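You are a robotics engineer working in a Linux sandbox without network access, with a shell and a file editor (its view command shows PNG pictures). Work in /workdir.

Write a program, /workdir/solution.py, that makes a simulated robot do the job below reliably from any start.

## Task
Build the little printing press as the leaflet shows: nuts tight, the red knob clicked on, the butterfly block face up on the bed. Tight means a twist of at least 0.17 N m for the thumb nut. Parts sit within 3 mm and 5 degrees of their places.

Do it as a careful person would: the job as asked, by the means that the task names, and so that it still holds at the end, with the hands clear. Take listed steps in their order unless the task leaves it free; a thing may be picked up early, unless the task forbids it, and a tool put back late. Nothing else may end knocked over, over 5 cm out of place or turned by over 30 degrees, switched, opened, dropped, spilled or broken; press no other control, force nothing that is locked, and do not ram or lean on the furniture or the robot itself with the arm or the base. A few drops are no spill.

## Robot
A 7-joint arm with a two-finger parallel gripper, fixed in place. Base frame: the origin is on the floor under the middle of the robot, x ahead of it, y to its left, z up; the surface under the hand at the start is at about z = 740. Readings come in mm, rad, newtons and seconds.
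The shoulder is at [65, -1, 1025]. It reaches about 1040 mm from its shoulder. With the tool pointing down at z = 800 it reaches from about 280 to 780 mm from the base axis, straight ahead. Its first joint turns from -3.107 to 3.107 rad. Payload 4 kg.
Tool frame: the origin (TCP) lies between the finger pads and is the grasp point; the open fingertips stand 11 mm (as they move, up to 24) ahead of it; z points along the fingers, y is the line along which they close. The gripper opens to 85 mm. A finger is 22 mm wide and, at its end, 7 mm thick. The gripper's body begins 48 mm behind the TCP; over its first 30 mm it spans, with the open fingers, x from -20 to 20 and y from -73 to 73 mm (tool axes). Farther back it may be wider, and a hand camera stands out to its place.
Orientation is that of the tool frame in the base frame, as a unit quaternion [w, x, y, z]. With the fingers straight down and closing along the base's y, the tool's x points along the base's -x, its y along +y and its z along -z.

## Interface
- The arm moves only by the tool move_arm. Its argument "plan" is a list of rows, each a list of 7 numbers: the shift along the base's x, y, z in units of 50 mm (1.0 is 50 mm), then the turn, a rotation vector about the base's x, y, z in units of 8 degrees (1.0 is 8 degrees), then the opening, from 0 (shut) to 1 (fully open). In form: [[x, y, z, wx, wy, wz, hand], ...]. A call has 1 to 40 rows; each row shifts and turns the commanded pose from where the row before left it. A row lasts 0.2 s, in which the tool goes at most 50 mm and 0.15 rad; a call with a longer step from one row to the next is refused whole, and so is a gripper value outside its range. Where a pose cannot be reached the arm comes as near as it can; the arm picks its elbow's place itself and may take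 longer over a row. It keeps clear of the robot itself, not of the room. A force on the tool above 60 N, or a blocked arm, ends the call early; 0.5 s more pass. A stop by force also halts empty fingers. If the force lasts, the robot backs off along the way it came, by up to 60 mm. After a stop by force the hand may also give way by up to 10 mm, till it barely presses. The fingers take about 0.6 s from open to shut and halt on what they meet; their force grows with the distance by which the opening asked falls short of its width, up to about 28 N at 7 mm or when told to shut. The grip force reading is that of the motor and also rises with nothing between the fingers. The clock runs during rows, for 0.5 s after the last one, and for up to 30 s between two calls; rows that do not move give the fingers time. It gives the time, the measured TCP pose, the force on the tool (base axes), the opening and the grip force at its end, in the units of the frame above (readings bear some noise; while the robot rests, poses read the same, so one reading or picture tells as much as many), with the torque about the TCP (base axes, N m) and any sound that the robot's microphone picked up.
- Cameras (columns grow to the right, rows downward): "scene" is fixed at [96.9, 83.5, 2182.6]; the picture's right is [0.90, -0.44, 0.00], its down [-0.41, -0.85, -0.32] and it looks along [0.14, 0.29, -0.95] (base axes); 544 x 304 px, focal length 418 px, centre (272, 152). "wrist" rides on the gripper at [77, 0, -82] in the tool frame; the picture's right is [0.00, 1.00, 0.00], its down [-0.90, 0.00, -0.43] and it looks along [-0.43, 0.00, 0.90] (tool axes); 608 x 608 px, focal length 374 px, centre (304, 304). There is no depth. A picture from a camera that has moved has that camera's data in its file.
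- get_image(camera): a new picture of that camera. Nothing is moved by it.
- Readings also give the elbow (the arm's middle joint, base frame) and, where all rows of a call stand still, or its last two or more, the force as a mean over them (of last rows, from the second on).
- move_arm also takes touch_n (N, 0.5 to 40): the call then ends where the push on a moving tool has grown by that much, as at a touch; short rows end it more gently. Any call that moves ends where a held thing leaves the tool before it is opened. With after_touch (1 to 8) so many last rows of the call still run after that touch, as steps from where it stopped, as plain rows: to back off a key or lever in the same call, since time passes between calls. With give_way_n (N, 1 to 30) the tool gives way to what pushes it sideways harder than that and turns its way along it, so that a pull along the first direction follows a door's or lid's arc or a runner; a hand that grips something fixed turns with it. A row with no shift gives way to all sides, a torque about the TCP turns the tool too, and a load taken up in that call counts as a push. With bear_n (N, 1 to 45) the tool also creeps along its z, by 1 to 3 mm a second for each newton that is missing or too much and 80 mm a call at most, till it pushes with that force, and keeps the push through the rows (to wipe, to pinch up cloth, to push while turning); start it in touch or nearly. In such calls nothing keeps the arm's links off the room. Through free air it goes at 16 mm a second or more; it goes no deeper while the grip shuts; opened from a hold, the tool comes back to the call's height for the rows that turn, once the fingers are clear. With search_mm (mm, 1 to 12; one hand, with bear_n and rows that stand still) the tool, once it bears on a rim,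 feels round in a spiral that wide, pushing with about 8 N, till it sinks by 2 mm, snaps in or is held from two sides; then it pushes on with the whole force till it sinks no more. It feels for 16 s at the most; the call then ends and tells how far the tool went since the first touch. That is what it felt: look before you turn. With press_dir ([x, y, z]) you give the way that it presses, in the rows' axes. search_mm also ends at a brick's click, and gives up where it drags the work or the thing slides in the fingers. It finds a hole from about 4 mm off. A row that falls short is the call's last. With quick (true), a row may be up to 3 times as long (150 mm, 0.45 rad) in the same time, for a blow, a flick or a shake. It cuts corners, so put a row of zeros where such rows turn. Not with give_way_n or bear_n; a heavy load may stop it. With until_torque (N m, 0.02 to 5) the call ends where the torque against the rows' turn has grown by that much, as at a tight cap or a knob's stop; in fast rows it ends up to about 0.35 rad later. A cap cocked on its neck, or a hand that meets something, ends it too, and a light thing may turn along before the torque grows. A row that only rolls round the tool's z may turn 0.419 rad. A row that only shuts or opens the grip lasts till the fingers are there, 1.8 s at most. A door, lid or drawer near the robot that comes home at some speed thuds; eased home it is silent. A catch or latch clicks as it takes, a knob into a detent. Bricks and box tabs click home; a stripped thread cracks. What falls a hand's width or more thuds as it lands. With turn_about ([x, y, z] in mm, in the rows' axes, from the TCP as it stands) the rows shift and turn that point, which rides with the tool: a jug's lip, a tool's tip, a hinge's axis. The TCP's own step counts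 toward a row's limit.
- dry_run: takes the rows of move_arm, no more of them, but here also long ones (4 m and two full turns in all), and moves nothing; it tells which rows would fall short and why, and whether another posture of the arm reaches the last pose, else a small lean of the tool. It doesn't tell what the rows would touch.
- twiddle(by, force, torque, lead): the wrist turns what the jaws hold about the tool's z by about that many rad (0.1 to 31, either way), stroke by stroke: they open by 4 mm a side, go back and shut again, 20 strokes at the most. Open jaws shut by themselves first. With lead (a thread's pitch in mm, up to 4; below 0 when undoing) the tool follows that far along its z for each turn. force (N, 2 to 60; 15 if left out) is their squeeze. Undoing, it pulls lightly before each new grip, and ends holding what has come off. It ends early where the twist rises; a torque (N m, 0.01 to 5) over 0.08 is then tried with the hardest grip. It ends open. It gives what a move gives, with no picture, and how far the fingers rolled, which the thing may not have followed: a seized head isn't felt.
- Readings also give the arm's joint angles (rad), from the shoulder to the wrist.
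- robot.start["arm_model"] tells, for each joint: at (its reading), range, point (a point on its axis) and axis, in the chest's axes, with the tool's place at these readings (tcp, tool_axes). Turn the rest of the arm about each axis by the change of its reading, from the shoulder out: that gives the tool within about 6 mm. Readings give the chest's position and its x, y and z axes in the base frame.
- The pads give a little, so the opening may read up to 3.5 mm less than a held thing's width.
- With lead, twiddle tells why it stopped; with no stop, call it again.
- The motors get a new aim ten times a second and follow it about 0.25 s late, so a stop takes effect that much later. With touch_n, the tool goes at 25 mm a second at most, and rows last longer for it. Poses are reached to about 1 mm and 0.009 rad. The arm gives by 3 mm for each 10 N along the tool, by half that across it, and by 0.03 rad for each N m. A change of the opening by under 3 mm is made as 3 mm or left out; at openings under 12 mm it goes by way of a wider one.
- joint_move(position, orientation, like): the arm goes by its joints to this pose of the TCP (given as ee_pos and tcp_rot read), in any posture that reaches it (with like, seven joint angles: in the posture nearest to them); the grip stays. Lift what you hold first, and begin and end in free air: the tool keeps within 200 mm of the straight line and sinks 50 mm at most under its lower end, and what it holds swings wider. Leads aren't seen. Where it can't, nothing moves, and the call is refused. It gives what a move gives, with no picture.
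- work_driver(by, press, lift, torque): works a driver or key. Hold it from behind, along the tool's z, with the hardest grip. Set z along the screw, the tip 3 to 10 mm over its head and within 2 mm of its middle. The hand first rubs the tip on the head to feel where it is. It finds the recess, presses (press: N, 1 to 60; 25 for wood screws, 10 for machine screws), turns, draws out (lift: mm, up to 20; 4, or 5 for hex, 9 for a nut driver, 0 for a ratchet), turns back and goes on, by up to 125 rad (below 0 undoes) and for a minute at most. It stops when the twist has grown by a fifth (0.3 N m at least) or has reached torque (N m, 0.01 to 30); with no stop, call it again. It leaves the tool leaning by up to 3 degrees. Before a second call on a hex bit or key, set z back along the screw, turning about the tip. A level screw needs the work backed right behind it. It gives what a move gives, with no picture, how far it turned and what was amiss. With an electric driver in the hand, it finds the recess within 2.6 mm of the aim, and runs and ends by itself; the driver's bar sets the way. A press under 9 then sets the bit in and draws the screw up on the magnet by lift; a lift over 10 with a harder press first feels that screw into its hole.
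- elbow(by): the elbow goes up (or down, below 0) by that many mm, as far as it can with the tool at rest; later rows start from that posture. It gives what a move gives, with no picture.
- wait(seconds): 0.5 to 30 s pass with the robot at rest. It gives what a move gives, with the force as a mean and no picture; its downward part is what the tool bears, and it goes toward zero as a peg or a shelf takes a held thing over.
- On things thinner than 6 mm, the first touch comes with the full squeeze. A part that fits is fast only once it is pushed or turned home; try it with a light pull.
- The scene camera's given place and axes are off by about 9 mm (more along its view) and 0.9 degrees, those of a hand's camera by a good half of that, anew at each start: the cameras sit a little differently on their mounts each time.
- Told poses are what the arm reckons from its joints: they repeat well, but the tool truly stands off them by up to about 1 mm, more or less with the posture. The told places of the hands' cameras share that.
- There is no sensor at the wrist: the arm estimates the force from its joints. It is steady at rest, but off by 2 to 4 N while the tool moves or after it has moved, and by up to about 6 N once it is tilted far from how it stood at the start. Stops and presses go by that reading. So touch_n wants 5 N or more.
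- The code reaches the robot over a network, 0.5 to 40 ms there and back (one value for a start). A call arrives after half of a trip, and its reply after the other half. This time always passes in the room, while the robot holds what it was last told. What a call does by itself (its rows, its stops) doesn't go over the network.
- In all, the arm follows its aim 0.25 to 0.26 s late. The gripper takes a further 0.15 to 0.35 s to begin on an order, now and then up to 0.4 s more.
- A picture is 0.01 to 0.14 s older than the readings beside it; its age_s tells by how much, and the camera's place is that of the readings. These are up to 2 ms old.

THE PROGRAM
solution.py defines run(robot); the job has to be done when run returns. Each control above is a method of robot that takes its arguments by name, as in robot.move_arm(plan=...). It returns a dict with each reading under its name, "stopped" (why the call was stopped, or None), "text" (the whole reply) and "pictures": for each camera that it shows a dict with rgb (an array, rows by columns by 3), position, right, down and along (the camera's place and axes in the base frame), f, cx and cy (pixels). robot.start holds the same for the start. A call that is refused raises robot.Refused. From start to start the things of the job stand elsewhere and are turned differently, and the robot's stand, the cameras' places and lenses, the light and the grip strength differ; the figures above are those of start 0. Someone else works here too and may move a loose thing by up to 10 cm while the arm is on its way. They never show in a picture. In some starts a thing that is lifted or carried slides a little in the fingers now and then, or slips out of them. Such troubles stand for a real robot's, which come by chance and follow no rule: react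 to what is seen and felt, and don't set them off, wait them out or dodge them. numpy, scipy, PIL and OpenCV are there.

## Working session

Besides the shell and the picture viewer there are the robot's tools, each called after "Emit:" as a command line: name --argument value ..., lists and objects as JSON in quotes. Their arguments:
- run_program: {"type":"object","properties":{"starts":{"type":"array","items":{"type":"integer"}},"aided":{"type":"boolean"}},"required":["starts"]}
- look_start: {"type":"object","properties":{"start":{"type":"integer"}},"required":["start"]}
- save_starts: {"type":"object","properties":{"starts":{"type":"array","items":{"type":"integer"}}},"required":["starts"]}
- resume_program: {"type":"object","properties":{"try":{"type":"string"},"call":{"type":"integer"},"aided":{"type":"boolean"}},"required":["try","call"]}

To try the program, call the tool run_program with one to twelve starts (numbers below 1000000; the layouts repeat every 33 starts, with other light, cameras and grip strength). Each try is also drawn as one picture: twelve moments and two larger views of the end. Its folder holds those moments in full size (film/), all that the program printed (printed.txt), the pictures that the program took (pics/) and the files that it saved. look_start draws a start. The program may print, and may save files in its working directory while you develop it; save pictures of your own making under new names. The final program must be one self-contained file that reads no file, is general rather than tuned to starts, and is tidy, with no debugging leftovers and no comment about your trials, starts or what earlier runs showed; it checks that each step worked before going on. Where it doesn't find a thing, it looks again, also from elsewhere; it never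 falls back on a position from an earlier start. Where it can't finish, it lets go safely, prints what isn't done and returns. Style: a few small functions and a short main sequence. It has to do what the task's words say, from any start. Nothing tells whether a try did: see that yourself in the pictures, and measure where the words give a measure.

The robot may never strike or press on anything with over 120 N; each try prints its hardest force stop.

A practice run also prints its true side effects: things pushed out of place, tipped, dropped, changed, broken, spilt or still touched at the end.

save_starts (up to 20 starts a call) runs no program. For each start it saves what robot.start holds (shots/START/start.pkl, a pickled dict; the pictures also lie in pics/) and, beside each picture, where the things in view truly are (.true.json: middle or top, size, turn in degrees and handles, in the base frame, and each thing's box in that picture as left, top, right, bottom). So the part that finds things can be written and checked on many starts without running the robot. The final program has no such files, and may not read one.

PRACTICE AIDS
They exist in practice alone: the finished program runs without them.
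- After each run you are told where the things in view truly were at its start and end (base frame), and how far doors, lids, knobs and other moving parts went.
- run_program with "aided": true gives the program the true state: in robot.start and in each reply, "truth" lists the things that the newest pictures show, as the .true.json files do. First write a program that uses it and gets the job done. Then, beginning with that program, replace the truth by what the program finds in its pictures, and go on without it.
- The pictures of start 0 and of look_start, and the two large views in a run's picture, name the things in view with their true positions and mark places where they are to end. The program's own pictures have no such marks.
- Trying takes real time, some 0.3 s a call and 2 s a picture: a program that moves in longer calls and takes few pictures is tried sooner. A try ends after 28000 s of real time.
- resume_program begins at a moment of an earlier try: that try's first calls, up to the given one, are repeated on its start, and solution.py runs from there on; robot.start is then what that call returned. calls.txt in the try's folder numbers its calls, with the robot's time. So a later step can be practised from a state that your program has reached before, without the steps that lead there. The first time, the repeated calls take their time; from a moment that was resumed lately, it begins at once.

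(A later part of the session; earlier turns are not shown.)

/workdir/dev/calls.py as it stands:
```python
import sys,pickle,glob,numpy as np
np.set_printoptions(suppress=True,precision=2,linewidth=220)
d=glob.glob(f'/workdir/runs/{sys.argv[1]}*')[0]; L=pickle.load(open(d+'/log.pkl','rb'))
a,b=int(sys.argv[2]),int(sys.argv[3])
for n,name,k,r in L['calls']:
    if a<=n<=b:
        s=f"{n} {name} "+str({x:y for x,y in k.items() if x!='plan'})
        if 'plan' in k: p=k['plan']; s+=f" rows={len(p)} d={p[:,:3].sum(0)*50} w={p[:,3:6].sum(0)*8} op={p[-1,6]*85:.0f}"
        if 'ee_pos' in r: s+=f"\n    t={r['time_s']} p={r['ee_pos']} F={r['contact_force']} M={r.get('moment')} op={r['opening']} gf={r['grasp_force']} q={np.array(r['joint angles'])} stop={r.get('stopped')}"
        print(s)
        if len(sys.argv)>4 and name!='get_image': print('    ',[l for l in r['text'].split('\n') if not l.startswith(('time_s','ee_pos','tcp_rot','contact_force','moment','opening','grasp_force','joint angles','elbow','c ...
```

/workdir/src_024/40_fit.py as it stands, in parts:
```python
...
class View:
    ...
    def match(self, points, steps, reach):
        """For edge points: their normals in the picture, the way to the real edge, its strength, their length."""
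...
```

Emit:
run_program --starts '[256,260,252,249,239,261,245,259,242,263]' --aided true

```text
start 256: the program ran to its end; ended at 1527 s after 488 calls; force stops 0; side effects: none; picture: runs/025_start256/film.png
truly, at the start (base frame, mm): press base middle [417.0, 57.0, 813.0], turned -177.0 degrees; side frame middle [511.0, 323.0, 795.0], turned -87.0 degrees; bearing block middle [302.0, 177.0, 760.0], turned 167.0 degrees; bridge bar middle [302.0, 387.0, 754.0], turned 147.0 degrees; side frame middle [583.0, -279.0, 795.0], turned 93.0 degrees; bearing block middle [575.0, -38.0, 760.0], turned 55.0 degrees; bridge bar middle [540.0, -236.0, 754.0], turned 76.0 degrees; drive roller middle [377.0, -116.0, 774.0], turned 179.0 degrees; top roller middle [376.0, 350.0, 774.0], turned 179.0 degrees; press bed middle [431.0, 230.0, 753.0], turned 93.0 degrees; butterfly printing block middle [587.0, -109.0, 754.0], turned -42.0 degrees; thumb nut middle [386.0, 467.0, 755.0], turned 144.0 degrees; thumb nut middle [570.0, 459.0, 755.0], turned 67.0 degrees; thumb nut middle [328.0, -204.0, 755.0], turned -79.0 degrees; thumb nut middle [438.0, -245.0, 755.0], turned 173.0 degrees; drive knob middle [377.0, -253.0, 781.0], turned 180.0 degrees
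truly, at the end (base frame, mm): press base middle [417.0, 57.0, 813.0], turned -177.0 degrees; side frame middle [462.0, 59.0, 811.0], turned -177.0 degrees; bearing block middle [372.0, 55.0, 846.0], turned -177.0 degrees; bridge bar middle [373.0, 55.0, 863.0], turned -177.0 degrees; side frame middle [372.0, 55.0, 811.0], turned -177.0 degrees; bearing block middle [462.0, 59.0, 846.0], turned -177.0 degrees; bridge bar middle [462.0, 60.0, 863.0], turned -177.0 degrees; drive roller middle [411.0, 56.0, 790.0], turned 93.0 degrees; top roller middle [417.0, 57.0, 828.0], turned 93.0 degrees; press bed middle [417.0, 57.0, 809.0], turned -177.0 degrees; butterfly printing block middle [415.0, 112.0, 818.0], turned -177.0 degrees; thumb nut middle [371.0, 80.0, 874.0], turned 97.0 degrees; thumb nut middle [463.0, 34.0, 874.0], turned 20.0 degrees; thumb nut middle [460.0, 84.0, 874.0], turned -37.0 degrees; thumb nut middle [374.0, 30.0, 874.0], turned -173.0 degrees; drive knob middle [353.0, 54.0, 790.0], turned -87.0 degrees
0 troubles

start 260: the program ran to its end; ended at 2255 s after 803 calls; force stops 0; side effects: none; picture: runs/025_start260/film.png
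truly, at the start (base frame, mm): press base middle [326.0, 416.0, 813.0], turned -125.0 degrees; side frame middle [175.0, 638.0, 795.0], turned -118.0 degrees; bearing block middle [425.0, 571.0, 750.0], turned 67.0 degrees; bridge bar middle [66.0, 757.0, 751.0], turned 150.0 degrees; side frame middle [642.0, 249.0, 795.0], turned 98.0 degrees; bearing block middle [443.0, 233.0, 760.0], turned -50.0 degrees; bridge bar middle [464.0, 331.0, 754.0], turned -143.0 degrees; drive roller middle [384.0, 220.0, 774.0], turned -136.0 degrees; top roller middle [54.0, 549.0, 774.0], turned -136.0 degrees; press bed middle [160.0, 478.0, 753.0], turned -43.0 degrees; butterfly printing block middle [425.0, 76.0, 754.0], turned 25.0 degrees; thumb nut middle [48.0, 651.0, 755.0], turned -115.0 degrees; thumb nut middle [-25.0, 492.0, 751.0], turned 130.0 degrees; thumb nut middle [556.0, 266.0, 755.0], turned -76.0 degrees; thumb nut middle [594.0, 209.0, 755.0], turned 40.0 degrees; drive knob middle [481.0, 123.0, 781.0], turned -135.0 degrees
truly, at the end (base frame, mm): press base middle [326.0, 416.0, 813.0], turned -125.0 degrees; side frame middle [352.0, 452.0, 811.0], turned -125.0 degrees; bearing block middle [352.0, 452.0, 846.0], turned 55.0 degrees; bridge bar middle [300.0, 380.0, 863.0], turned 55.0 degrees; side frame middle [300.0, 380.0, 811.0], turned 54.0 degrees; bearing block middle [300.0, 380.0, 846.0], turned 55.0 degrees; bridge bar middle [352.0, 453.0, 863.0], turned -126.0 degrees; drive roller middle [323.0, 411.0, 790.0], turned 145.0 degrees; top roller middle [326.0, 415.0, 828.0], turned 144.0 degrees; press bed middle [326.0, 417.0, 809.0], turned 55.0 degrees; butterfly printing block middle [282.0, 448.0, 818.0], turned -125.0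 degrees; thumb nut middle [372.0, 438.0, 874.0], turned 175.0 degrees; thumb nut middle [280.0, 395.0, 874.0], turned 46.0 degrees; thumb nut middle [331.0, 467.0, 874.0], turned -55.0 degrees; thumb nut middle [321.0, 366.0, 874.0], turned 63.0 degrees; drive knob middle [289.0, 363.0, 790.0], turned 145.0 degrees
Not sure: a side frame isn't seen in its place.
Not sure: a knob isn't seen in its place.
5 troubles

start 252: the program ran to its end; ended at 1878 s after 544 calls; force stops 0; side effects: none; picture: runs/025_start252/film.png
truly, at the start (base frame, mm): press base middle [483.0, 363.0, 813.0], turned -131.0 degrees; side frame middle [518.0, 494.0, 795.0], turned 41.0 degrees; bearing block middle [175.0, 364.0, 751.0], turned -135.0 degrees; bridge bar middle [260.0, 623.0, 754.0], turned -160.0 degrees; side frame middle [618.0, 163.0, 795.0], turned -66.0 degrees; bearing block middle [433.0, 147.0, 760.0], turned 157.0 degrees; bridge bar middle [740.0, 209.0, 754.0], turned -42.0 degrees; drive roller middle [525.0, 149.0, 774.0], turned -136.0 degrees; top roller middle [196.0, 478.0, 774.0], turned -136.0 degrees; press bed middle [309.0, 441.0, 753.0], turned -48.0 degrees; butterfly printing block middle [581.0, 253.0, 754.0], turned -59.0 degrees; thumb nut middle [194.0, 607.0, 755.0], turned 57.0 degrees; thumb nut middle [205.0, 691.0, 746.0], turned 15.0 degrees; thumb nut middle [771.0, 166.0, 755.0], turned 98.0 degrees; thumb nut middle [524.0, 231.0, 755.0], turned 46.0 degrees; drive knob middle [622.0, 53.0, 781.0], turned -135.0 degrees
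truly, at the end (base frame, mm): press base middle [483.0, 363.0, 813.0], turned -131.0 degrees; side frame middle [513.0, 396.0, 811.0], turned 49.0 degrees; bearing block middle [455.0, 329.0, 846.0], turned 50.0 degrees; bridge bar middle [454.0, 329.0, 863.0], turned 49.0 degrees; side frame middle [454.0, 329.0, 811.0], turned 50.0 degrees; bearing block middle [513.0, 397.0, 846.0], turned 49.0 degrees; bridge bar middle [513.0, 396.0, 863.0], turned -131.0 degrees; top roller middle [484.0, 362.0, 828.0], turned 139.0 degrees; press bed middle [483.0, 363.0, 809.0], turned 49.0 degrees; butterfly printing block middle [442.0, 399.0, 818.0], turned -131.0 degrees; thumb nut middle [531.0, 380.0, 874.0], turned -21.0 degrees; thumb nut middle [435.0, 345.0, 874.0], turned -91.0 degrees; thumb nut middle [473.0, 313.0, 874.0], turned -124.0 degrees; thumb nut middle [493.0, 413.0, 874.0], turned 106.0 degrees; drive knob middle [442.0, 314.0, 790.0], turned 139.0 degrees; press board middle [439.0, 354.0, 753.0], turned -45.0 degrees
0 troubles

start 249: the program ran to its end; ended at 2551 s after 975 calls; force stops 0; side effects: none; picture: runs/025_start249/film.png
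truly, at the start (base frame, mm): press base middle [390.0, 446.0, 813.0], turned -45.0 degrees; side frame middle [536.0, 557.0, 760.0], turned 57.0 degrees; bearing block middle [226.0, 638.0, 760.0], turned 94.0 degrees; bridge bar middle [135.0, 764.0, 751.0], turned -175.0 degrees; side frame middle [517.0, 373.0, 795.0], turned -156.0 degrees; bearing block middle [579.0, 258.0, 760.0], turned -84.0 degrees; bridge bar middle [648.0, 256.0, 754.0], turned -20.0 degrees; drive roller middle [454.0, 220.0, 774.0], turned -135.0 degrees; top roller middle [125.0, 549.0, 774.0], turned -135.0 degrees; press bed middle [231.0, 478.0, 753.0], turned -43.0 degrees; butterfly printing block middle [443.0, 304.0, 754.0], turned 133.0 degrees; thumb nut middle [42.0, 564.0, 755.0], turned -82.0 degrees; thumb nut middle [209.0, 780.0, 755.0], turned 106.0 degrees; thumb nut middle [334.0, 203.0, 751.0], turned -40.0 degrees; thumb nut middle [424.0, 138.0, 755.0], turned 165.0 degrees; drive knob middle [552.0, 123.0, 781.0], turned -135.0 degrees
truly, at the end (base frame, mm): press base middle [408.0, 428.0, 813.0], turned -35.0 degrees; side frame middle [445.0, 403.0, 811.0], turned 146.0 degrees; bridge bar middle [371.0, 454.0, 863.0], turned 145.0 degrees; side frame middle [372.0, 455.0, 811.0], turned -36.0 degrees; bridge bar middle [444.0, 402.0, 863.0], turned -36.0 degrees; top roller middle [407.0, 430.0, 828.0], turned -126.0 degrees; press bed middle [408.0, 429.0, 809.0], turned -36.0 degrees; butterfly printing block middle [446.0, 302.0, 754.0], turned 134.0 degrees; thumb nut middle [430.0, 382.0, 874.0], turned -120.0 degrees; thumb nut middle [386.0, 475.0, 874.0], turned 136.0 degrees; thumb nut middle [357.0, 434.0, 874.0], turned 125.0 degrees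; thumb nut middle [459.0, 423.0, 874.0], turned -175.0 degrees; drive knob middle [552.0, 123.0, 781.0], turned -135.0 degrees; yellow brush cloth middle [130.0, 946.0, 761.0], its own corners [[133.0, 831.0, 744.0], [147.0, 936.0, 741.0], [103.0, 1041.0, 741.0], [61.0, 860.0, 741.0]], 23% lying open
Stopped: the thumb nut is no longer where it was. Not done: thumb nut, knob, butterfly block
16 troubles

start 239: the program ran to its end; ended at 4155 s after 2193 calls; force stops 0; side effects: none; picture: runs/025_start239/film.png
truly, at the start (base frame, mm): press base middle [471.0, 36.0, 813.0], turned -5.0 degrees; side frame middle [550.0, 171.0, 795.0], turned 75.0 degrees; bearing block middle [284.0, 276.0, 751.0], turned 163.0 degrees; bridge bar middle [644.0, 280.0, 747.0], turned 163.0 degrees; side frame middle [560.0, -184.0, 795.0], turned -21.0 degrees; bearing block middle [483.0, -273.0, 760.0], turned 88.0 degrees; bridge bar middle [526.0, -334.0, 754.0], turned -150.0 degrees; drive roller middle [377.0, -166.0, 774.0], turned 179.0 degrees; top roller middle [376.0, 300.0, 774.0], turned 179.0 degrees; press bed middle [385.0, 190.0, 753.0], turned 89.0 degrees; butterfly printing block middle [474.0, -179.0, 754.0], turned 35.0 degrees; thumb nut middle [462.0, 424.0, 755.0], turned -79.0 degrees; thumb nut middle [600.0, 299.0, 755.0], turned -2.0 degrees; thumb nut middle [532.0, -272.0, 755.0], turned 170.0 degrees; thumb nut middle [582.0, -336.0, 755.0], turned -1.0 degrees; drive knob middle [377.0, -303.0, 781.0], turned 180.0 degrees
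truly, at the end (base frame, mm): press base middle [471.0, 36.0, 813.0], turned -5.0 degrees; side frame middle [427.0, 40.0, 811.0], turned -5.0 degrees; bearing block middle [542.0, 200.0, 760.0], turned -67.0 degrees; bridge bar middle [644.0, 280.0, 747.0], turned 163.0 degrees; side frame middle [516.0, 32.0, 811.0], turned -5.0 degrees; bearing block middle [483.0, -273.0, 760.0], turned 88.0 degrees; bridge bar middle [526.0, -334.0, 754.0], turned -150.0 degrees; drive roller middle [479.0, 36.0, 790.0], turned -95.0 degrees; top roller middle [466.0, 326.0, 764.0], turned -52.0 degrees; press bed middle [385.0, 190.0, 753.0], turned 89.0 degrees; butterfly printing block middle [474.0, -179.0, 754.0], turned 35.0 degrees; thumb nut middle [462.0, 424.0, 755.0], turned -79.0 degrees; thumb nut middle [600.0, 299.0, 755.0], turned -2.0 degrees; thumb nut middle [532.0, -272.0, 755.0], turned 170.0 degrees; thumb nut middle [582.0, -336.0, 755.0], turned -1.0 degrees; drive knob middle [377.0, -303.0, 781.0], turned 180.0 degrees
Stopped: the bed can't be taken. Not done: bed, top roller, bearing block, bearing block, bridge bar, bridge bar, thumb nut, thumb nut, thumb nut, thumb nut, knob, butterfly block
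12 troubles

start 261: the program ran to its end; ended at 1806 s after 675 calls; force stops 0; side effects: none; picture: runs/025_start261/film.png
truly, at the start (base frame, mm): press base middle [426.0, 56.0, 813.0], turned -96.0 degrees; side frame middle [533.0, 252.0, 795.0], turned -171.0 degrees; bearing block middle [544.0, 367.0, 760.0], turned -105.0 degrees; bridge bar middle [614.0, 400.0, 754.0], turned -101.0 degrees; side frame middle [459.0, -160.0, 795.0], turned 99.0 degrees; bearing block middle [505.0, -266.0, 760.0], turned 159.0 degrees; bridge bar middle [523.0, -210.0, 754.0], turned 107.0 degrees; drive roller middle [372.0, -117.0, 774.0], turned 179.0 degrees; top roller middle [369.0, 349.0, 774.0], turned 179.0 degrees; press bed middle [395.0, 224.0, 753.0], turned -88.0 degrees; butterfly printing block middle [460.0, -94.0, 754.0], turned -135.0 degrees; thumb nut middle [375.0, 445.0, 755.0], turned -149.0 degrees; thumb nut middle [527.0, 487.0, 752.0], turned 120.0 degrees; thumb nut middle [428.0, -227.0, 755.0], turned -112.0 degrees; thumb nut middle [278.0, -283.0, 751.0], turned 83.0 degrees; drive knob middle [374.0, -254.0, 781.0], turned -180.0 degrees
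truly, at the end (base frame, mm): press base middle [426.0, 56.0, 813.0], turned -96.0 degrees; side frame middle [431.0, 100.0, 811.0], turned -96.0 degrees; bearing block middle [432.0, 100.0, 846.0], turned -96.0 degrees; bridge bar middle [421.0, 12.0, 863.0], turned -97.0 degrees; side frame middle [421.0, 12.0, 811.0], turned -98.0 degrees; bearing block middle [422.0, 12.0, 846.0], turned 82.0 degrees; bridge bar middle [431.0, 101.0, 863.0], turned 84.0 degrees; drive roller middle [426.0, 50.0, 790.0], turned 174.0 degrees; top roller middle [427.0, 57.0, 828.0], turned 173.0 degrees; press bed middle [425.0, 56.0, 809.0], turned -97.0 degrees; butterfly printing block middle [371.0, 63.0, 818.0], turned -96.0 degrees; thumb nut middle [455.0, 98.0, 874.0], turned 150.0 degrees; thumb nut middle [396.0, 15.0, 874.0], turned 164.0 degrees; thumb nut middle [406.0, 103.0, 874.0], turned -112.0 degrees; thumb nut middle [445.0, 9.0, 874.0], turned 143.0 degrees; press board middle [455.0, 89.0, 753.0], turned -90.0 degrees
1 troubles

start 245: the program ran to its end; ended at 4049 s after 2179 calls; force stops 0; side effects: none; picture: runs/025_start245/film.png
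truly, at the start (base frame, mm): press base middle [429.0, 489.0, 813.0], turned -43.0 degrees; side frame middle [339.0, 647.0, 795.0], turned -64.0 degrees; bearing block middle [161.0, 520.0, 760.0], turned 138.0 degrees; bridge bar middle [286.0, 791.0, 754.0], turned -34.0 degrees; side frame middle [615.0, 431.0, 795.0], turned -39.0 degrees; bearing block middle [590.0, 464.0, 760.0], turned -38.0 degrees; bridge bar middle [714.0, 252.0, 754.0], turned -38.0 degrees; drive roller middle [500.0, 264.0, 774.0], turned -132.0 degrees; top roller middle [162.0, 584.0, 774.0], turned -134.0 degrees; press bed middle [269.0, 516.0, 753.0], turned -41.0 degrees; butterfly printing block middle [529.0, 397.0, 754.0], turned 6.0 degrees; thumb nut middle [97.0, 647.0, 755.0], turned 36.0 degrees; thumb nut middle [196.0, 758.0, 755.0], turned -144.0 degrees; thumb nut middle [638.0, 263.0, 755.0], turned 132.0 degrees; thumb nut middle [555.0, 104.0, 755.0], turned 83.0 degrees; drive knob middle [600.0, 171.0, 781.0], turned -134.0 degrees
truly, at the end (base frame, mm): press base middle [429.0, 489.0, 813.0], turned -43.0 degrees; side frame middle [397.0, 520.0, 811.0], turned -43.0 degrees; bearing block middle [580.0, 314.0, 760.0], turned 121.0 degrees; bridge bar middle [286.0, 791.0, 754.0], turned -34.0 degrees; side frame middle [462.0, 458.0, 811.0], turned 137.0 degrees; bearing block middle [590.0, 465.0, 760.0], turned -38.0 degrees; bridge bar middle [714.0, 252.0, 754.0], turned -38.0 degrees; drive roller middle [434.0, 485.0, 790.0], turned -133.0 degrees; top roller middle [240.0, 632.0, 764.0], turned 164.0 degrees; press bed middle [269.0, 516.0, 753.0], turned -41.0 degrees; butterfly printing block middle [529.0, 397.0, 754.0], turned 6.0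 degrees; thumb nut middle [97.0, 647.0, 755.0], turned 36.0 degrees; thumb nut middle [196.0, 758.0, 755.0], turned -144.0 degrees; thumb nut middle [638.0, 263.0, 755.0], turned 132.0 degrees; thumb nut middle [555.0, 104.0, 755.0], turned 83.0 degrees; drive knob middle [600.0, 171.0, 781.0], turned -134.0 degrees
Stopped: the bed can't be taken. Not done: bed, top roller, bearing block, bearing block, bridge bar, bridge bar, thumb nut, thumb nut, thumb nut, thumb nut, knob, butterfly block
11 troubles

start 259: the program ran to its end; ended at 1087 s after 368 calls; force stops 0; side effects: none; picture: runs/025_start259/film.png
truly, at the start (base frame, mm): press base middle [284.0, 482.0, 813.0], turned -45.0 degrees; side frame middle [254.0, 661.0, 795.0], turned 10.0 degrees; bearing block middle [190.0, 738.0, 760.0], turned 108.0 degrees; bridge bar middle [152.0, 822.0, 750.0], turned -158.0 degrees; side frame middle [551.0, 213.0, 795.0], turned -27.0 degrees; bearing block middle [437.0, 434.0, 760.0], turned -129.0 degrees; bridge bar middle [619.0, 300.0, 754.0], turned 109.0 degrees; drive roller middle [348.0, 255.0, 774.0], turned -135.0 degrees; top roller middle [19.0, 584.0, 774.0], turned -136.0 degrees; press bed middle [124.0, 513.0, 753.0], turned -43.0 degrees; butterfly printing block middle [389.0, 390.0, 754.0], turned -179.0 degrees; thumb nut middle [18.0, 655.0, 755.0], turned 34.0 degrees; thumb nut middle [106.0, 687.0, 755.0], turned 57.0 degrees; thumb nut middle [514.0, 245.0, 755.0], turned 120.0 degrees; thumb nut middle [519.0, 400.0, 755.0], turned -74.0 degrees; drive knob middle [446.0, 159.0, 781.0], turned -135.0 degrees
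truly, at the end (base frame, mm): press base middle [284.0, 482.0, 813.0], turned -45.0 degrees; side frame middle [252.0, 513.0, 811.0], turned 135.0 degrees; bearing block middle [190.0, 738.0, 760.0], turned 108.0 degrees; bridge bar middle [152.0, 822.0, 750.0], turned -158.0 degrees; side frame middle [315.0, 450.0, 811.0], turned 135.0 degrees; bearing block middle [437.0, 434.0, 760.0], turned -129.0 degrees; bridge bar middle [619.0, 300.0, 754.0], turned 109.0 degrees; drive roller middle [289.0, 477.0, 790.0], turned -135.0 degrees; top roller middle [466.0, 329.0, 764.0], turned -52.0 degrees; press bed middle [124.0, 513.0, 753.0], turned -43.0 degrees; butterfly printing block middle [389.0, 390.0, 754.0], turned -180.0 degrees; thumb nut middle [18.0, 655.0, 755.0], turned 34.0 degrees; thumb nut middle [106.0, 687.0, 755.0], turned 57.0 degrees; thumb nut middle [514.0, 245.0, 755.0], turned 120.0 degrees; thumb nut middle [519.0, 400.0, 755.0], turned -74.0 degrees; drive knob middle [446.0, 159.0, 781.0], turned -135.0 degrees
Stopped: the bed can't be taken. Not done: bed, top roller, bearing block, bearing block, bridge bar, bridge bar, thumb nut, thumb nut, thumb nut, thumb nut, knob, butterfly block
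11 troubles

start 242: the program ran to its end; ended at 1725 s after 619 calls; force stops 0; side effects: none; picture: runs/025_start242/film.png
truly, at the start (base frame, mm): press base middle [462.0, 452.0, 813.0], turned -45.0 degrees; side frame middle [352.0, 667.0, 795.0], turned 174.0 degrees; bearing block middle [157.0, 490.0, 760.0], turned 141.0 degrees; bridge bar middle [235.0, 799.0, 747.0], turned -136.0 degrees; side frame middle [626.0, 358.0, 795.0], turned 95.0 degrees; bearing block middle [662.0, 230.0, 760.0], turned -24.0 degrees; bridge bar middle [581.0, 90.0, 754.0], turned 37.0 degrees; drive roller middle [526.0, 225.0, 774.0], turned -136.0 degrees; top roller middle [198.0, 556.0, 774.0], turned -136.0 degrees; press bed middle [303.0, 484.0, 753.0], turned -43.0 degrees; butterfly printing block middle [718.0, 340.0, 754.0], turned 84.0 degrees; thumb nut middle [141.0, 614.0, 755.0], turned -149.0 degrees; thumb nut middle [298.0, 380.0, 755.0], turned 175.0 degrees; thumb nut middle [502.0, 147.0, 755.0], turned -102.0 degrees; thumb nut middle [749.0, 219.0, 755.0], turned -110.0 degrees; drive knob middle [622.0, 128.0, 781.0], turned -136.0 degrees
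truly, at the end (base frame, mm): press base middle [462.0, 452.0, 813.0], turned -45.0 degrees; side frame middle [431.0, 484.0, 811.0], turned 133.0 degrees; bearing block middle [432.0, 484.0, 846.0], turned 133.0 degrees; bridge bar middle [431.0, 484.0, 863.0], turned 135.0 degrees; side frame middle [494.0, 420.0, 811.0], turned -45.0 degrees; bearing block middle [495.0, 420.0, 846.0], turned -45.0 degrees; bridge bar middle [493.0, 421.0, 863.0], turned -46.0 degrees; top roller middle [463.0, 453.0, 828.0], turned -135.0 degrees; press bed middle [463.0, 451.0, 809.0], turned -46.0 degrees; butterfly printing block middle [423.0, 413.0, 818.0], turned -45.0 degrees; thumb nut middle [449.0, 501.0, 874.0], turned 159.0 degrees; thumb nut middle [413.0, 466.0, 874.0], turned 158.0 degrees; thumb nut middle [511.0, 437.0, 874.0], turned -92.0 degrees; thumb nut middle [476.0, 402.0, 874.0], turned -95.0 degrees; drive knob middle [510.0, 405.0, 790.0], turned -135.0 degrees; press board middle [441.0, 430.0, 753.0], turned -45.0 degrees
0 troubles

start 263: the program ran to its end; ended at 2026 s after 661 calls; force stops 0; side effects: none; picture: runs/025_start263/film.png
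truly, at the start (base frame, mm): press base middle [460.0, 446.0, 813.0], turned -45.0 degrees; side frame middle [393.0, 699.0, 795.0], turned 73.0 degrees; bearing block middle [235.0, 601.0, 760.0], turned 77.0 degrees; bridge bar middle [107.0, 540.0, 754.0], turned -125.0 degrees; side frame middle [720.0, 206.0, 795.0], turned -66.0 degrees; bearing block middle [585.0, 242.0, 760.0], turned -162.0 degrees; bridge bar middle [711.0, 294.0, 754.0], turned 173.0 degrees; drive roller middle [525.0, 220.0, 774.0], turned -135.0 degrees; top roller middle [196.0, 549.0, 774.0], turned -135.0 degrees; press bed middle [301.0, 478.0, 753.0], turned -43.0 degrees; butterfly printing block middle [555.0, 351.0, 754.0], turned -3.0 degrees; thumb nut middle [175.0, 726.0, 751.0], turned 85.0 degrees; thumb nut middle [292.0, 330.0, 752.0], turned -64.0 degrees; thumb nut middle [634.0, 192.0, 755.0], turned -82.0 degrees; thumb nut middle [416.0, 203.0, 752.0], turned 144.0 degrees; drive knob middle [622.0, 123.0, 781.0], turned -135.0 degrees
truly, at the end (base frame, mm): press base middle [460.0, 446.0, 813.0], turned -45.0 degrees; side frame middle [429.0, 478.0, 811.0], turned 135.0 degrees; bearing block middle [428.0, 478.0, 846.0], turned 135.0 degrees; bridge bar middle [429.0, 478.0, 863.0], turned 135.0 degrees; side frame middle [492.0, 415.0, 811.0], turned -44.0 degrees; bearing block middle [492.0, 416.0, 846.0], turned 136.0 degrees; bridge bar middle [492.0, 415.0, 863.0], turned 135.0 degrees; drive roller middle [465.0, 442.0, 790.0], turned -135.0 degrees; top roller middle [461.0, 446.0, 828.0], turned -135.0 degrees; press bed middle [461.0, 447.0, 809.0], turned -45.0 degrees; butterfly printing block middle [421.0, 408.0, 818.0], turned -46.0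 degrees; thumb nut middle [474.0, 397.0, 874.0], turned 150.0 degrees; thumb nut middle [411.0, 460.0, 874.0], turned -64.0 degrees; thumb nut middle [447.0, 495.0, 874.0], turned -36.0 degrees; thumb nut middle [509.0, 432.0, 874.0], turned 123.0 degrees; drive knob middle [506.0, 400.0, 790.0], turned -135.0 degrees
1 troubles
```

```bash
cd /workdir
grep -h -E "PROBE" runs/025*/notes.txt | cut -c1-140; grep -E "TROUBLE|LAG| out " runs/025_start{256,260,252,261,242,263,249}/notes.txt | cut -c15-140; grep -h "centre" runs/025*/notes.txt | cut -c1-100
```

```text
391 t863 PROBE [-0.13, -0.31, -0.21, -0.3, -0.27, -0.21, -0.17, -0.19, -0.18, -0.19, -0.13, -0.19, -0.1]
435 t946 PROBE [0.23, 0.16, 0.11, 0.13, 0.16, 0.12, 0.18, 0.15, 0.13, 0.1, 0.11, 0.0, 0.05]
302 t705 PROBE [-0.08, -0.21, -0.13, -0.2, -0.11, -0.08, -0.1, -0.07, -0.11, 0.08, -0.06, -0.06, -0.08]
302 t708 PROBE [0.22, -0.07, -0.12, -0.15, -0.15, 0.08, -0.18, -0.24, -0.03, -0.15, -0.17, -0.1, -0.02]
461 t1104 PROBE [0.11, -0.01, 0.02, 0.01, 0.05, -0.06, -0.07, -0.12, -0.07, -0.06, -0.2, -0.21, -0.1]
326 t741 PROBE [-0.1, -0.08, -0.09, 0.01, -0.09, 0.04, -0.09, -0.03, 0.06, -0.11, -0.09, -0.12, -0.19]
391 t875 PROBE [0.01, -0.15, -0.08, -0.09, -0.1, -0.01, -0.04, 0.0, 0.03, -0.06, -0.02, -0.05, 0.02]
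260/notes.txt:111 t238 TROUBLE bed stopped in row 4: the held thing left the tool; the commanded pose is now the measured one
260/notes.txt:135 t300 TROUBLE bed the bed can't be taken
260/notes.txt:166 t386 TROUBLE bed the bed can't be taken
260/notes.txt:584 t1649 out None
260/notes.txt:585 t1650 TROUBLE thumb nut the thumb nut doesn't go into its place
260/notes.txt:678 t1817 TROUBLE thumb nut stopped in row 4: the held thing left the tool; the commanded pose is now the measur
261/notes.txt:379 t840 out None
261/notes.txt:380 t842 TROUBLE thumb nut the thumb nut doesn't go into its place
263/notes.txt:476 t1297 TROUBLE thumb nut the thumb nut is no longer where it was
249/notes.txt:208 t415 TROUBLE bearing block the fingers missed the bearing block
249/notes.txt:478 t1232 LAG [ 1.8  5.3  0.8  0.4 -0.4  0.3] 1
249/notes.txt:479 t1233 LAG [-4.  -2.3  0.2 -0.3  0.4 -0.1] 2
249/notes.txt:480 t1234 LAG [-3.8 -2.2  0.1  0.1  0.3 -0.2] 2
249/notes.txt:480 t1234 TROUBLE thumb nut the arm didn't get to its aim
249/notes.txt:481 t1235 LAG [ 6.6 -0.9 -0.6  0.2 -0.4 -0. ] 0
249/notes.txt:482 t1236 LAG [ 6.3 -0.5 -0.9  0.  -0.4  0.1] 2
249/notes.txt:530 t1401 TROUBLE thumb nut stopped in row 1: the held thing left the tool; the commanded pose is now the measur
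249/notes.txt:566 t1455 TROUBLE thumb nut stopped in row 1: the held thing left the tool; the commanded pose is now the measur
249/notes.txt:604 t1516 TROUBLE thumb nut stopped in row 7: the held thing left the tool; the commanded pose is now the measur
249/notes.txt:692 t2021 LAG [-12.4   5.   -5.4   0.1   1.4   0.3] 1
249/notes.txt:693 t2023 LAG [ 4.6 -1.8  2.6 -0.2 -0.1  0.1] 2
249/notes.txt:694 t2024 LAG [ 4.4 -1.8  2.6  0.1 -0.8 -0.4] 2
249/notes.txt:694 t2024 TROUBLE thumb nut the arm didn't get to its aim
249/notes.txt:696 t2028 LAG [ 2.9 -0.4  0.4  0.1 -0.3 -0.1] 2
249/notes.txt:723 t2082 TROUBLE thumb nut a thumb nut doesn't come tight
249/notes.txt:749 t2135 TROUBLE thumb nut the thumb nut is no longer where it was
249/notes.txt:776 t2185 TROUBLE thumb nut the thumb nut is no longer where it was
249/notes.txt:804 t2234 TROUBLE thumb nut the thumb nut is no longer where it was
249/notes.txt:832 t2283 TROUBLE thumb nut the thumb nut is no longer where it was
249/notes.txt:860 t2334 TROUBLE thumb nut the thumb nut is no longer where it was
249/notes.txt:888 t2396 TROUBLE thumb nut the thumb nut is no longer where it was
249/notes.txt:918 t2450 TROUBLE thumb nut the thumb nut is no longer where it was
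249/notes.txt:946 t2500 TROUBLE thumb nut the thumb nut is no longer where it was
249/notes.txt:974 t2549 TROUBLE thumb nut the thumb nut is no longer where it was
146 t318 centre [ 0.4  0.2 -0.   0.   0.  -0.2] 0.82 2
168 t350 centre [-0.2  0.3  0.  -0.   0.  -0.1] 0.74 2
125 t263 centre [ 0.2  0.3  0.  -0.  -0.  -0. ] 0.86 4
126 t270 centre [-0.   0.1  0.  -0.  -0.  -0.1] 0.83 4
213 t484 centre [-0.1  0.2  0.   0.  -0.  -0. ] 0.85 4
126 t271 centre [ 0.7 -0.7  0.   0.  -0.  -0. ] 0.79 2
143 t304 centre [-0.1  0.4  0.   0.  -0.   0. ] 0.77 2
```

```bash
cd /workdir && awk '$1>=440 && $1<=530' runs/025_start249/notes.txt | cut -c1-150; python dev/calls.py 025_start249 466 482 t | cut -c1-230
```

```text
441 t982 twiddle 1.85 True [339.7, 460.5, 896.9] 
444 t986 base 0.74 [0.3 0.  0. ]
444 t986 SEATED thumb nut [ 0.1 -0.2 -0.1 -0.   0.4  0. ] 0.72 0.3
451 t998 examine thumb nut thumb nut 0.75 98 [-0.1 -0.3  0.3] 1
451 t998 likenesses [(99, 0, 0), (98, 2, 0), (98, 0, 0)]
455 t1006 last look 0.71 [-0.1  0.  -0.   0.   0.  -0. ]
462 t1017 held  0.66 [-0.5  0.   0. ] 0.73 [-0.2 -0.2  2. ]
462 t1017 base 0.66 [-0.1 -0.6 -0. ]
464 t1020 insert thumb nut 0 9.6 [ 0.5  0.7  9.6 -0.1 -0.2 -0. ] [3.0, -0.3, 2.1] 
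465 t1020 press 4.8
466 t1021 insert thumb nut 1 4.8 [-0.3  0.   4.8 -0.3 -0.  -0. ] [2.8, -0.5, 1.0] 
472 t1095 twiddle 15.882 False [438.3, 432.6, 894.3] 
475 t1165 twiddle 16.232 False [438.4, 432.6, 896.2] 
478 t1232 LAG [ 1.8  5.3  0.8  0.4 -0.4  0.3] 1
479 t1233 LAG [-4.  -2.3  0.2 -0.3  0.4 -0.1] 2
480 t1234 LAG [-3.8 -2.2  0.1  0.1  0.3 -0.2] 2
480 t1234 TROUBLE thumb nut the arm didn't get to its aim
481 t1235 LAG [ 6.6 -0.9 -0.6  0.2 -0.4 -0. ] 0
482 t1236 LAG [ 6.3 -0.5 -0.9  0.  -0.4  0.1] 2
505 t1270 found 15
509 t1351 twiddle 12.758 False [441.7, 429.2, 895.9] 
512 t1368 twiddle 0.681 True [442.5, 430.0, 897.4] 
515 t1371 base 0.7 [ 0.3  0.  -0.1]
515 t1371 SEATED thumb nut [-0.1 -0.1  0.1  0.5  0.2 -0. ] 0.72 0.2
522 t1386 examine thumb nut thumb nut 0.86 117 [ 0.  -0.2  2.7] 2
522 t1386 likenesses [(120, 2, 0), (120, 0, 0)]
522 t1386 shift thumb nut 23 0 15 15
526 t1395 last look 0.67 [ 0.2  1.1 -0.  -0.  -0.   0. ]
530 t1401 TROUBLE thumb nut stopped in row 1: the held thing left the tool; the commanded pose is now the measured one
466 move_arm {'touch_n': 7} rows=1 d=[ 0.    0.   -5.79] w=[0. 0. 0.] op=0
    t=1021.4 p=[438.7, 433.0, 900.2] F=[2.8, -0.5, 1.0] M=[0.18, 0.45, 0.09] op=22.8 gf=29.2 q=[ 0.76  0.76 -0.18  1.21  0.14  1.18 -0.16] stop=stopped in row 1: the force on the tool changed by as much as was asked; the commanded
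     ["joints allow a turn about the tool's z of: [3.491, -3.665]", "stopped in row 1: the force on the tool changed by as much as was asked; the commanded pose now lies on the row's line, as far along as the tool got"]
467 move_arm {} rows=3 d=[0. 0. 0.] w=[0. 0. 0.] op=29
    t=1022.9 p=[438.7, 432.9, 900.2] F=[2.8, -0.3, 1.0] M=[0.19, 0.43, 0.09] op=28.8 gf=0.2 q=[ 0.76  0.76 -0.18  1.21  0.14  1.18 -0.16] stop=None
     ['mean force: [2.83, -0.4, 1.06]', "joints allow a turn about the tool's z of: [3.491, -3.665]"]
468 move_arm {} rows=5 d=[ 0.07  0.05 45.  ] w=[-0.  0.  0.] op=29
    t=1024.4 p=[439.3, 432.9, 945.0] F=[1.5, -0.7, 0.1] M=[0.18, 0.29, -0.13] op=28.8 gf=0.0 q=[ 0.76  0.73 -0.19  1.14  0.13  1.3  -0.15] stop=None
     ["joints allow a turn about the tool's z of: [3.316, -3.665]"]
469 move_arm {} rows=3 d=[-0.45 -0.49 -4.88] w=[ 0.15 -0.08  3.87] op=31
    t=1025.5 p=[439.2, 432.1, 940.0] F=[0.9, -0.8, 1.0] M=[0.26, 0.23, 0.12] op=32.0 gf=0.1 q=[ 0.75  0.73 -0.2   1.15  0.14  1.28 -0.1 ] stop=None
     ['mean force: [1.09, -0.82, 0.97]', "joints allow a turn about the tool's z of: [3.491, -3.665]"]
470 move_arm {} rows=7 d=[ -0.1    0.12 -42.33] w=[ 0.06 -0.   -0.  ] op=31
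    t=1027.4 p=[439.3, 432.7, 897.2] F=[1.7, -0.1, 1.5] M=[0.22, 0.24, 0.07] op=32.0 gf=0.1 q=[ 0.75  0.77 -0.2   1.22  0.15  1.18 -0.1 ] stop=None
     ["joints allow a turn about the tool's z of: [3.665, -3.665]"]
471 twiddle {'by': 31, 'lead': 1, 'torque': 0.3}
    t=1089.2 p=[438.8, 432.5, 894.0] F=[1.8, -0.1, 0.8] M=[0.14, 0.27, 0.12] op=34.8 gf=0.1 q=[ 1.16  0.79  0.6   1.27 -0.45  1.2  -3.  ] stop=None
     ['mean force: [1.82, -0.07, 0.79]', 'fingers rolled: 15.882', 'strokes: 6']
472 move_arm {} rows=28 d=[0. 0. 0.] w=[ -2.04  -2.1  217.99] op=35
    t=1095.3 p=[438.3, 432.6, 894.3] F=[0.7, -0.7, 0.6] M=[0.13, 0.12, 0.11] op=34.8 gf=0.1 q=[ 0.68  0.77 -0.33  1.26  0.26  1.14  0.31] stop=None
     ["joints allow a turn about the tool's z of: [4.014, -3.142]"]
473 move_arm {} rows=2 d=[0.11 0.04 3.8 ] w=[-0.64  0.59  0.  ] op=35
    t=1096.2 p=[438.4, 432.4, 898.0] F=[1.7, -0.3, 0.1] M=[0.16, 0.25, 0.05] op=34.8 gf=0.0 q=[ 0.68  0.78 -0.34  1.22  0.25  1.18  0.32] stop=None
     ["joints allow a turn about the tool's z of: [4.014, -3.142]"]
474 twiddle {'by': 31, 'lead': 1, 'torque': 0.3}
    t=1158.7 p=[438.5, 432.4, 896.7] F=[1.7, -0.4, 0.2] M=[0.18, 0.26, -0.03] op=34.4 gf=0.0 q=[ 1.15  0.79  0.57  1.26 -0.42  1.2  -2.9 ] stop=None
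     ['mean force: [1.75, -0.32, 0.2]', 'fingers rolled: 16.232', 'strokes: 6']
475 move_arm {} rows=28 d=[0. 0. 0.] w=[ -2.45   0.34 212.04] op=34
    t=1164.8 p=[438.4, 432.6, 896.2] F=[1.5, -2.0, 0.2] M=[0.47, 0.19, 0.04] op=34.4 gf=0.1 q=[ 0.69  0.77 -0.33  1.24  0.26  1.16  0.33] stop=None
     ["joints allow a turn about the tool's z of: [4.189, -3.142]"]
476 move_arm {} rows=2 d=[ 0.31  0.11 -0.61] w=[0.03 0.72 0.  ] op=34
    t=1165.7 p=[439.0, 433.2, 895.7] F=[2.1, -1.6, 0.7] M=[0.38, 0.25, 0.06] op=34.4 gf=0.1 q=[ 0.68  0.78 -0.34  1.23  0.25  1.17  0.34] stop=None
     ["joints allow a turn about the tool's z of: [4.014, -3.142]"]
477 twiddle {'by': 31, 'lead': 1, 'torque': 0.3}
    t=1229.7 p=[424.3, 443.9, 887.1] F=[1.5, -1.0, 0.9] M=[0.39, 0.26, 0.02] op=0.0 gf=23.3 q=[ 1.16  0.79  0.55  1.28 -0.43  1.18  1.68] stop=the grip shut on nothing
     ['mean force: [1.36, -1.07, 0.86]', 'fingers rolled: 8.029', 'strokes: 6', 'stopped: the grip shut on nothing']
478 move_arm {} rows=10 d=[0. 0. 0.] w=[ -0.06   0.59 -50.47] op=0
    t=1232.2 p=[426.1, 449.2, 887.9] F=[4.9, 9.9, 0.2] M=[0.27, -0.05, 0.01] op=0.0 gf=23.0 q=[ 1.25  0.84  0.75  1.27 -0.58  1.23  0.9 ] stop=None
     ["joints allow a turn about the tool's z of: [4.189, -3.142]"]
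479 move_arm {} rows=3 d=[-1.8 -5.3 -0.8] w=[-0.36  0.41 -0.33] op=0
    t=1233.3 p=[420.3, 441.6, 887.3] F=[-1.1, 4.6, 1.4] M=[0.23, 0.41, 0.11] op=0.0 gf=23.7 q=[ 1.25  0.83  0.75  1.29 -0.57  1.23  0.89] stop=None
     ['mean force: [-1.12, 4.37, 1.39]', "joints allow a turn about the tool's z of: [4.189, -3.142]"]
480 move_arm {} rows=3 d=[ 4.   2.3 -0.2] w=[ 0.3  -0.39  0.15] op=0
    t=1234.4 p=[420.5, 441.7, 887.2] F=[-7.3, -0.3, 4.4] M=[0.11, 0.44, 0.01] op=0.0 gf=23.7 q=[ 1.25  0.83  0.74  1.3  -0.58  1.23  0.89] stop=None
     ['mean force: [-7.32, -0.37, 4.54]', "joints allow a turn about the tool's z of: [4.189, -3.142]"]
481 move_arm {} rows=1 d=[ 0.    0.   34.93] w=[-0. -0. -0.] op=0
    t=1235.3 p=[427.1, 440.8, 921.5] F=[2.5, -0.9, 1.1] M=[0.35, 0.18, -0.02] op=0.0 gf=23.0 q=[ 1.25  0.8   0.78  1.24 -0.56  1.3   0.89] stop=None
     ["joints allow a turn about the tool's z of: [4.189, -3.142]"]
482 move_arm {} rows=3 d=[0. 0. 0.] w=[-0. -0. -0.] op=0
    t=1236.4 p=[426.8, 441.2, 921.2] F=[2.6, -0.7, 0.8] M=[0.34, 0.2, -0.02] op=0.0 gf=23.7 q=[ 1.25  0.8   0.78  1.24 -0.56  1.3   0.89] stop=None
     ['mean force: [2.52, -0.78, 0.72]', "joints allow a turn about the tool's z of: [4.189, -3.142]"]
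```

```bash
cd /workdir && python - <<'E'
import glob,re
for f in sorted(glob.glob('runs/02[345]*/notes.txt')):
    out=[];cur=[]
    for l in open(f):
        m=re.match(r'\d+ t(\d+) twiddle (\S+) (\S+)',l)
        if m:
            cur.append(float(m.group(2)))
            if m.group(3)=='True': out.append(f"{sum(cur):.1f}/{len(cur)}");cur=[]
    if out: print(f[5:17],out,cur)
E
python - <<'E'
import pickle,glob,numpy as np
for name in ('025_start256','025_start242','025_start249','025_start252','025_start261','025_start260','025_start263'):
    L=pickle.load(open(f'/workdir/runs/{name}/log.pkl','rb'))
    n=int(next(x for x in L['notes'] if 'PROBE' in x).split()[0])
    c=next(c for c in L['calls'] if c[0]==n-2); p=np.array(c[3]['ee_pos'])
    ys=[(m,t['yaw']) for m,ts in L['truth'] if n-16<m<n+12 for t in ts if t['name']=='thumb nut' and np.linalg.norm(np.array(t['centre'])[:2]-p[:2])<5]
    print(name,n,ys,c[3]['grasp_force'],[x for x in L['notes'] if 'twiddle' in x and n<int(x.split()[0])<n+12])
    if name.endswith('256'): print(c[3]['text'])
E
```

```text
023_start170 ['38.0/3', '38.9/3', '38.0/3', '38.0/3'] []
023_start171 ['38.0/3', '37.9/3', '38.3/3', '38.0/3'] []
023_start172 ['37.6/3', '37.9/3', '37.8/3', '38.0/3'] []
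023_start178 ['37.8/3', '37.9/3', '37.8/3', '38.0/3'] []
024_start206 ['38.1/3', '38.0/3', '37.9/3', '38.0/3'] []
024_start210 ['42.8/3', '38.2/3', '54.3/4', '38.5/3'] []
024_start213 ['37.7/3', '37.6/3', '37.9/3', '37.7/3'] []
024_start216 ['38.3/3', '38.1/3', '38.8/3'] []
024_start219 ['38.1/3', '37.9/3', '37.8/3', '38.2/3'] []
024_start221 ['38.0/3', '38.2/3', '38.4/3', '38.0/3'] []
024_start223 ['48.4/4', '42.6/4', '46.7/4', '50.8/4'] []
024_start225 ['52.8/4', '91.3/10', '42.6/3'] []
024_start227 ['38.0/3', '37.9/3', '119.7/10'] []
025_start242 ['37.6/3', '0.0/1', '37.9/3', '37.9/3', '38.1/3'] []
025_start249 ['37.7/3', '1.9/1', '45.6/4', '38.8/3'] [16.057, 16.406, 8.029, 0.0]
025_start252 ['38.1/3', '6.2/2', '46.1/4', '49.5/4', '42.8/4'] []
025_start256 ['37.8/3', '0.0/1', '38.3/3', '37.8/3', '38.4/3'] []
025_start260 ['45.5/4', '0.0/1', '38.7/3', '37.9/3', '44.0/4'] []
025_start261 ['37.9/3', '0.4/1', '37.9/3', '37.8/3', '38.1/3'] []
025_start263 ['38.8/3', '10.1/1', '42.8/4', '39.9/3', '47.0/4'] []
025_start256 302 [(287, -36.0), (288, -36.0), (289, -36.0), (290, -36.0), (291, -35.0), (292, -35.0), (293, -34.0), (294, -33.0), (295, -33.0), (296, -32.0), (297, -31.0), (298, -31.0), (299, -30.0), (300, -29.0), (301, -29.0), (302, -29.0), (303, -29.0), (304, -29.0), (305, -29.0), (306, -29.0), (307, -37.0), (308, -37.0), (309, -37.0), (310, -37.0), (311, -37.0), (312, -37.0), (313, -37.0)] 34.8 ['308 t728 twiddle 0.035 True [458.6, 83.7, 897.9] ']
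time_s: 707.1
ee_pos: [460.4, 83.8, 894.3]
tcp_rot: [-0.002, 0.906, 0.423, 0.0]
contact_force: [1.0, 0.9, -0.5]
moment: [-0.32, -0.06, -0.1]
opening: 22.6
grasp_force: 34.8
joint angles: [0.199, 0.421, 0.0, 1.862, -0.005, 0.862, 0.675]
elbow: [229.1, 28.9, 1409.1]
joints allow a turn about the tool's z of: [4.887, -3.491]
chest position: [0.1, 0.2, 1024.7]
chest axes: [[1.0, 0.0, 0.0], [0.0, 1.0, 0.0], [0.0, 0.0, 1.0]]
025_start242 391 [(376, 160.0), (377, 160.0), (378, 160.0), (379, 160.0), (380, 160.0), (381, 161.0), (382, 162.0), (383, 163.0), (384, 163.0), (385, 164.0), (386, 165.0), (387, 165.0), (388, 166.0), (389, 167.0), (390, 168.0), (391, 168.0), (392, 168.0), (393, 168.0), (394, 168.0), (395, 168.0), (396, 158.0), (397, 158.0), (398, 158.0), (399, 158.0), (400, 158.0), (401, 158.0), (402, 158.0)] 41.3 ['397 t885 twiddle 0.035 True [411.7, 464.6, 897.1] ']
025_start249 435 [(420, 117.0), (421, 117.0), (422, 117.0), (423, 117.0), (424, 117.0), (425, 117.0), (426, 117.0), (427, 117.0), (428, 117.0), (429, 117.0), (430, 117.0), (431, 118.0), (432, 118.0), (433, 118.0), (434, 118.0), (435, 118.0), (436, 118.0), (437, 118.0), (438, 118.0), (439, 118.0), (440, 115.0), (441, 115.0), (442, 115.0), (443, 115.0), (444, 115.0), (445, 115.0), (446, 115.0)] 28.5 ['441 t982 twiddle 1.85 True [339.7, 460.5, 896.9] ']
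025_start252 302 [(287, 109.0), (288, 109.0), (289, 109.0), (290, 109.0), (291, 109.0), (292, 109.0), (293, 109.0), (294, 109.0), (295, 109.0), (296, 109.0), (297, 109.0), (298, 109.0), (299, 109.0), (300, 109.0), (301, 109.0), (302, 109.0), (303, 109.0), (304, 109.0), (305, 109.0), (306, 109.0), (307, 106.0), (308, 106.0), (309, 106.0), (310, 106.0), (311, 106.0), (312, 106.0), (313, 106.0)] 32.1 ['308 t774 twiddle 6.213 False [492.1, 412.8, 896.8] ', '311 t788 twiddle 0.017 True [491.8, 412.5, 898.1] ']
025_start261 326 [(311, -110.0), (312, -110.0), (313, -110.0), (314, -110.0), (315, -110.0), (316, -110.0), (317, -110.0), (318, -110.0), (319, -110.0), (320, -110.0), (321, -110.0), (322, -110.0), (323, -110.0), (324, -110.0), (325, -109.0), (326, -109.0), (327, -109.0), (328, -109.0), (329, -109.0), (330, -109.0), (331, -112.0), (332, -112.0), (333, -112.0), (334, -112.0), (335, -112.0), (336, -112.0), (337, -112.0)] 44.8 ['332 t762 twiddle 0.367 True [406.3, 102.9, 898.3] ']
025_start260 461 [(446, -56.0), (447, -56.0), (448, -56.0), (449, -56.0), (450, -56.0), (451, -56.0), (452, -56.0), (453, -56.0), (454, -56.0), (455, -56.0), (456, -56.0), (457, -56.0), (458, -56.0), (459, -56.0), (460, -56.0), (461, -56.0), (462, -56.0), (463, -56.0), (464, -56.0), (465, -56.0), (466, -56.0), (467, -56.0), (468, -56.0), (469, -56.0), (470, -56.0), (471, -56.0), (472, -56.0)] 29.0 ['467 t1125 twiddle 0.035 True [330.9, 467.1, 897.2] ']
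025_start263 391 [(376, -62.0), (377, -62.0), (378, -62.0), (379, -62.0), (380, -62.0), (381, -62.0), (382, -62.0), (383, -61.0), (384, -61.0), (385, -61.0), (386, -61.0), (387, -61.0), (388, -61.0), (389, -61.0), (390, -61.0), (391, -61.0), (392, -61.0), (393, -61.0), (394, -61.0), (395, -61.0), (396, -65.0), (397, -65.0), (398, -65.0), (399, -65.0), (400, -65.0), (401, -65.0), (402, -65.0)] 29.9 ['397 t956 twiddle 10.14 True [412.2, 459.8, 896.1] ']
```

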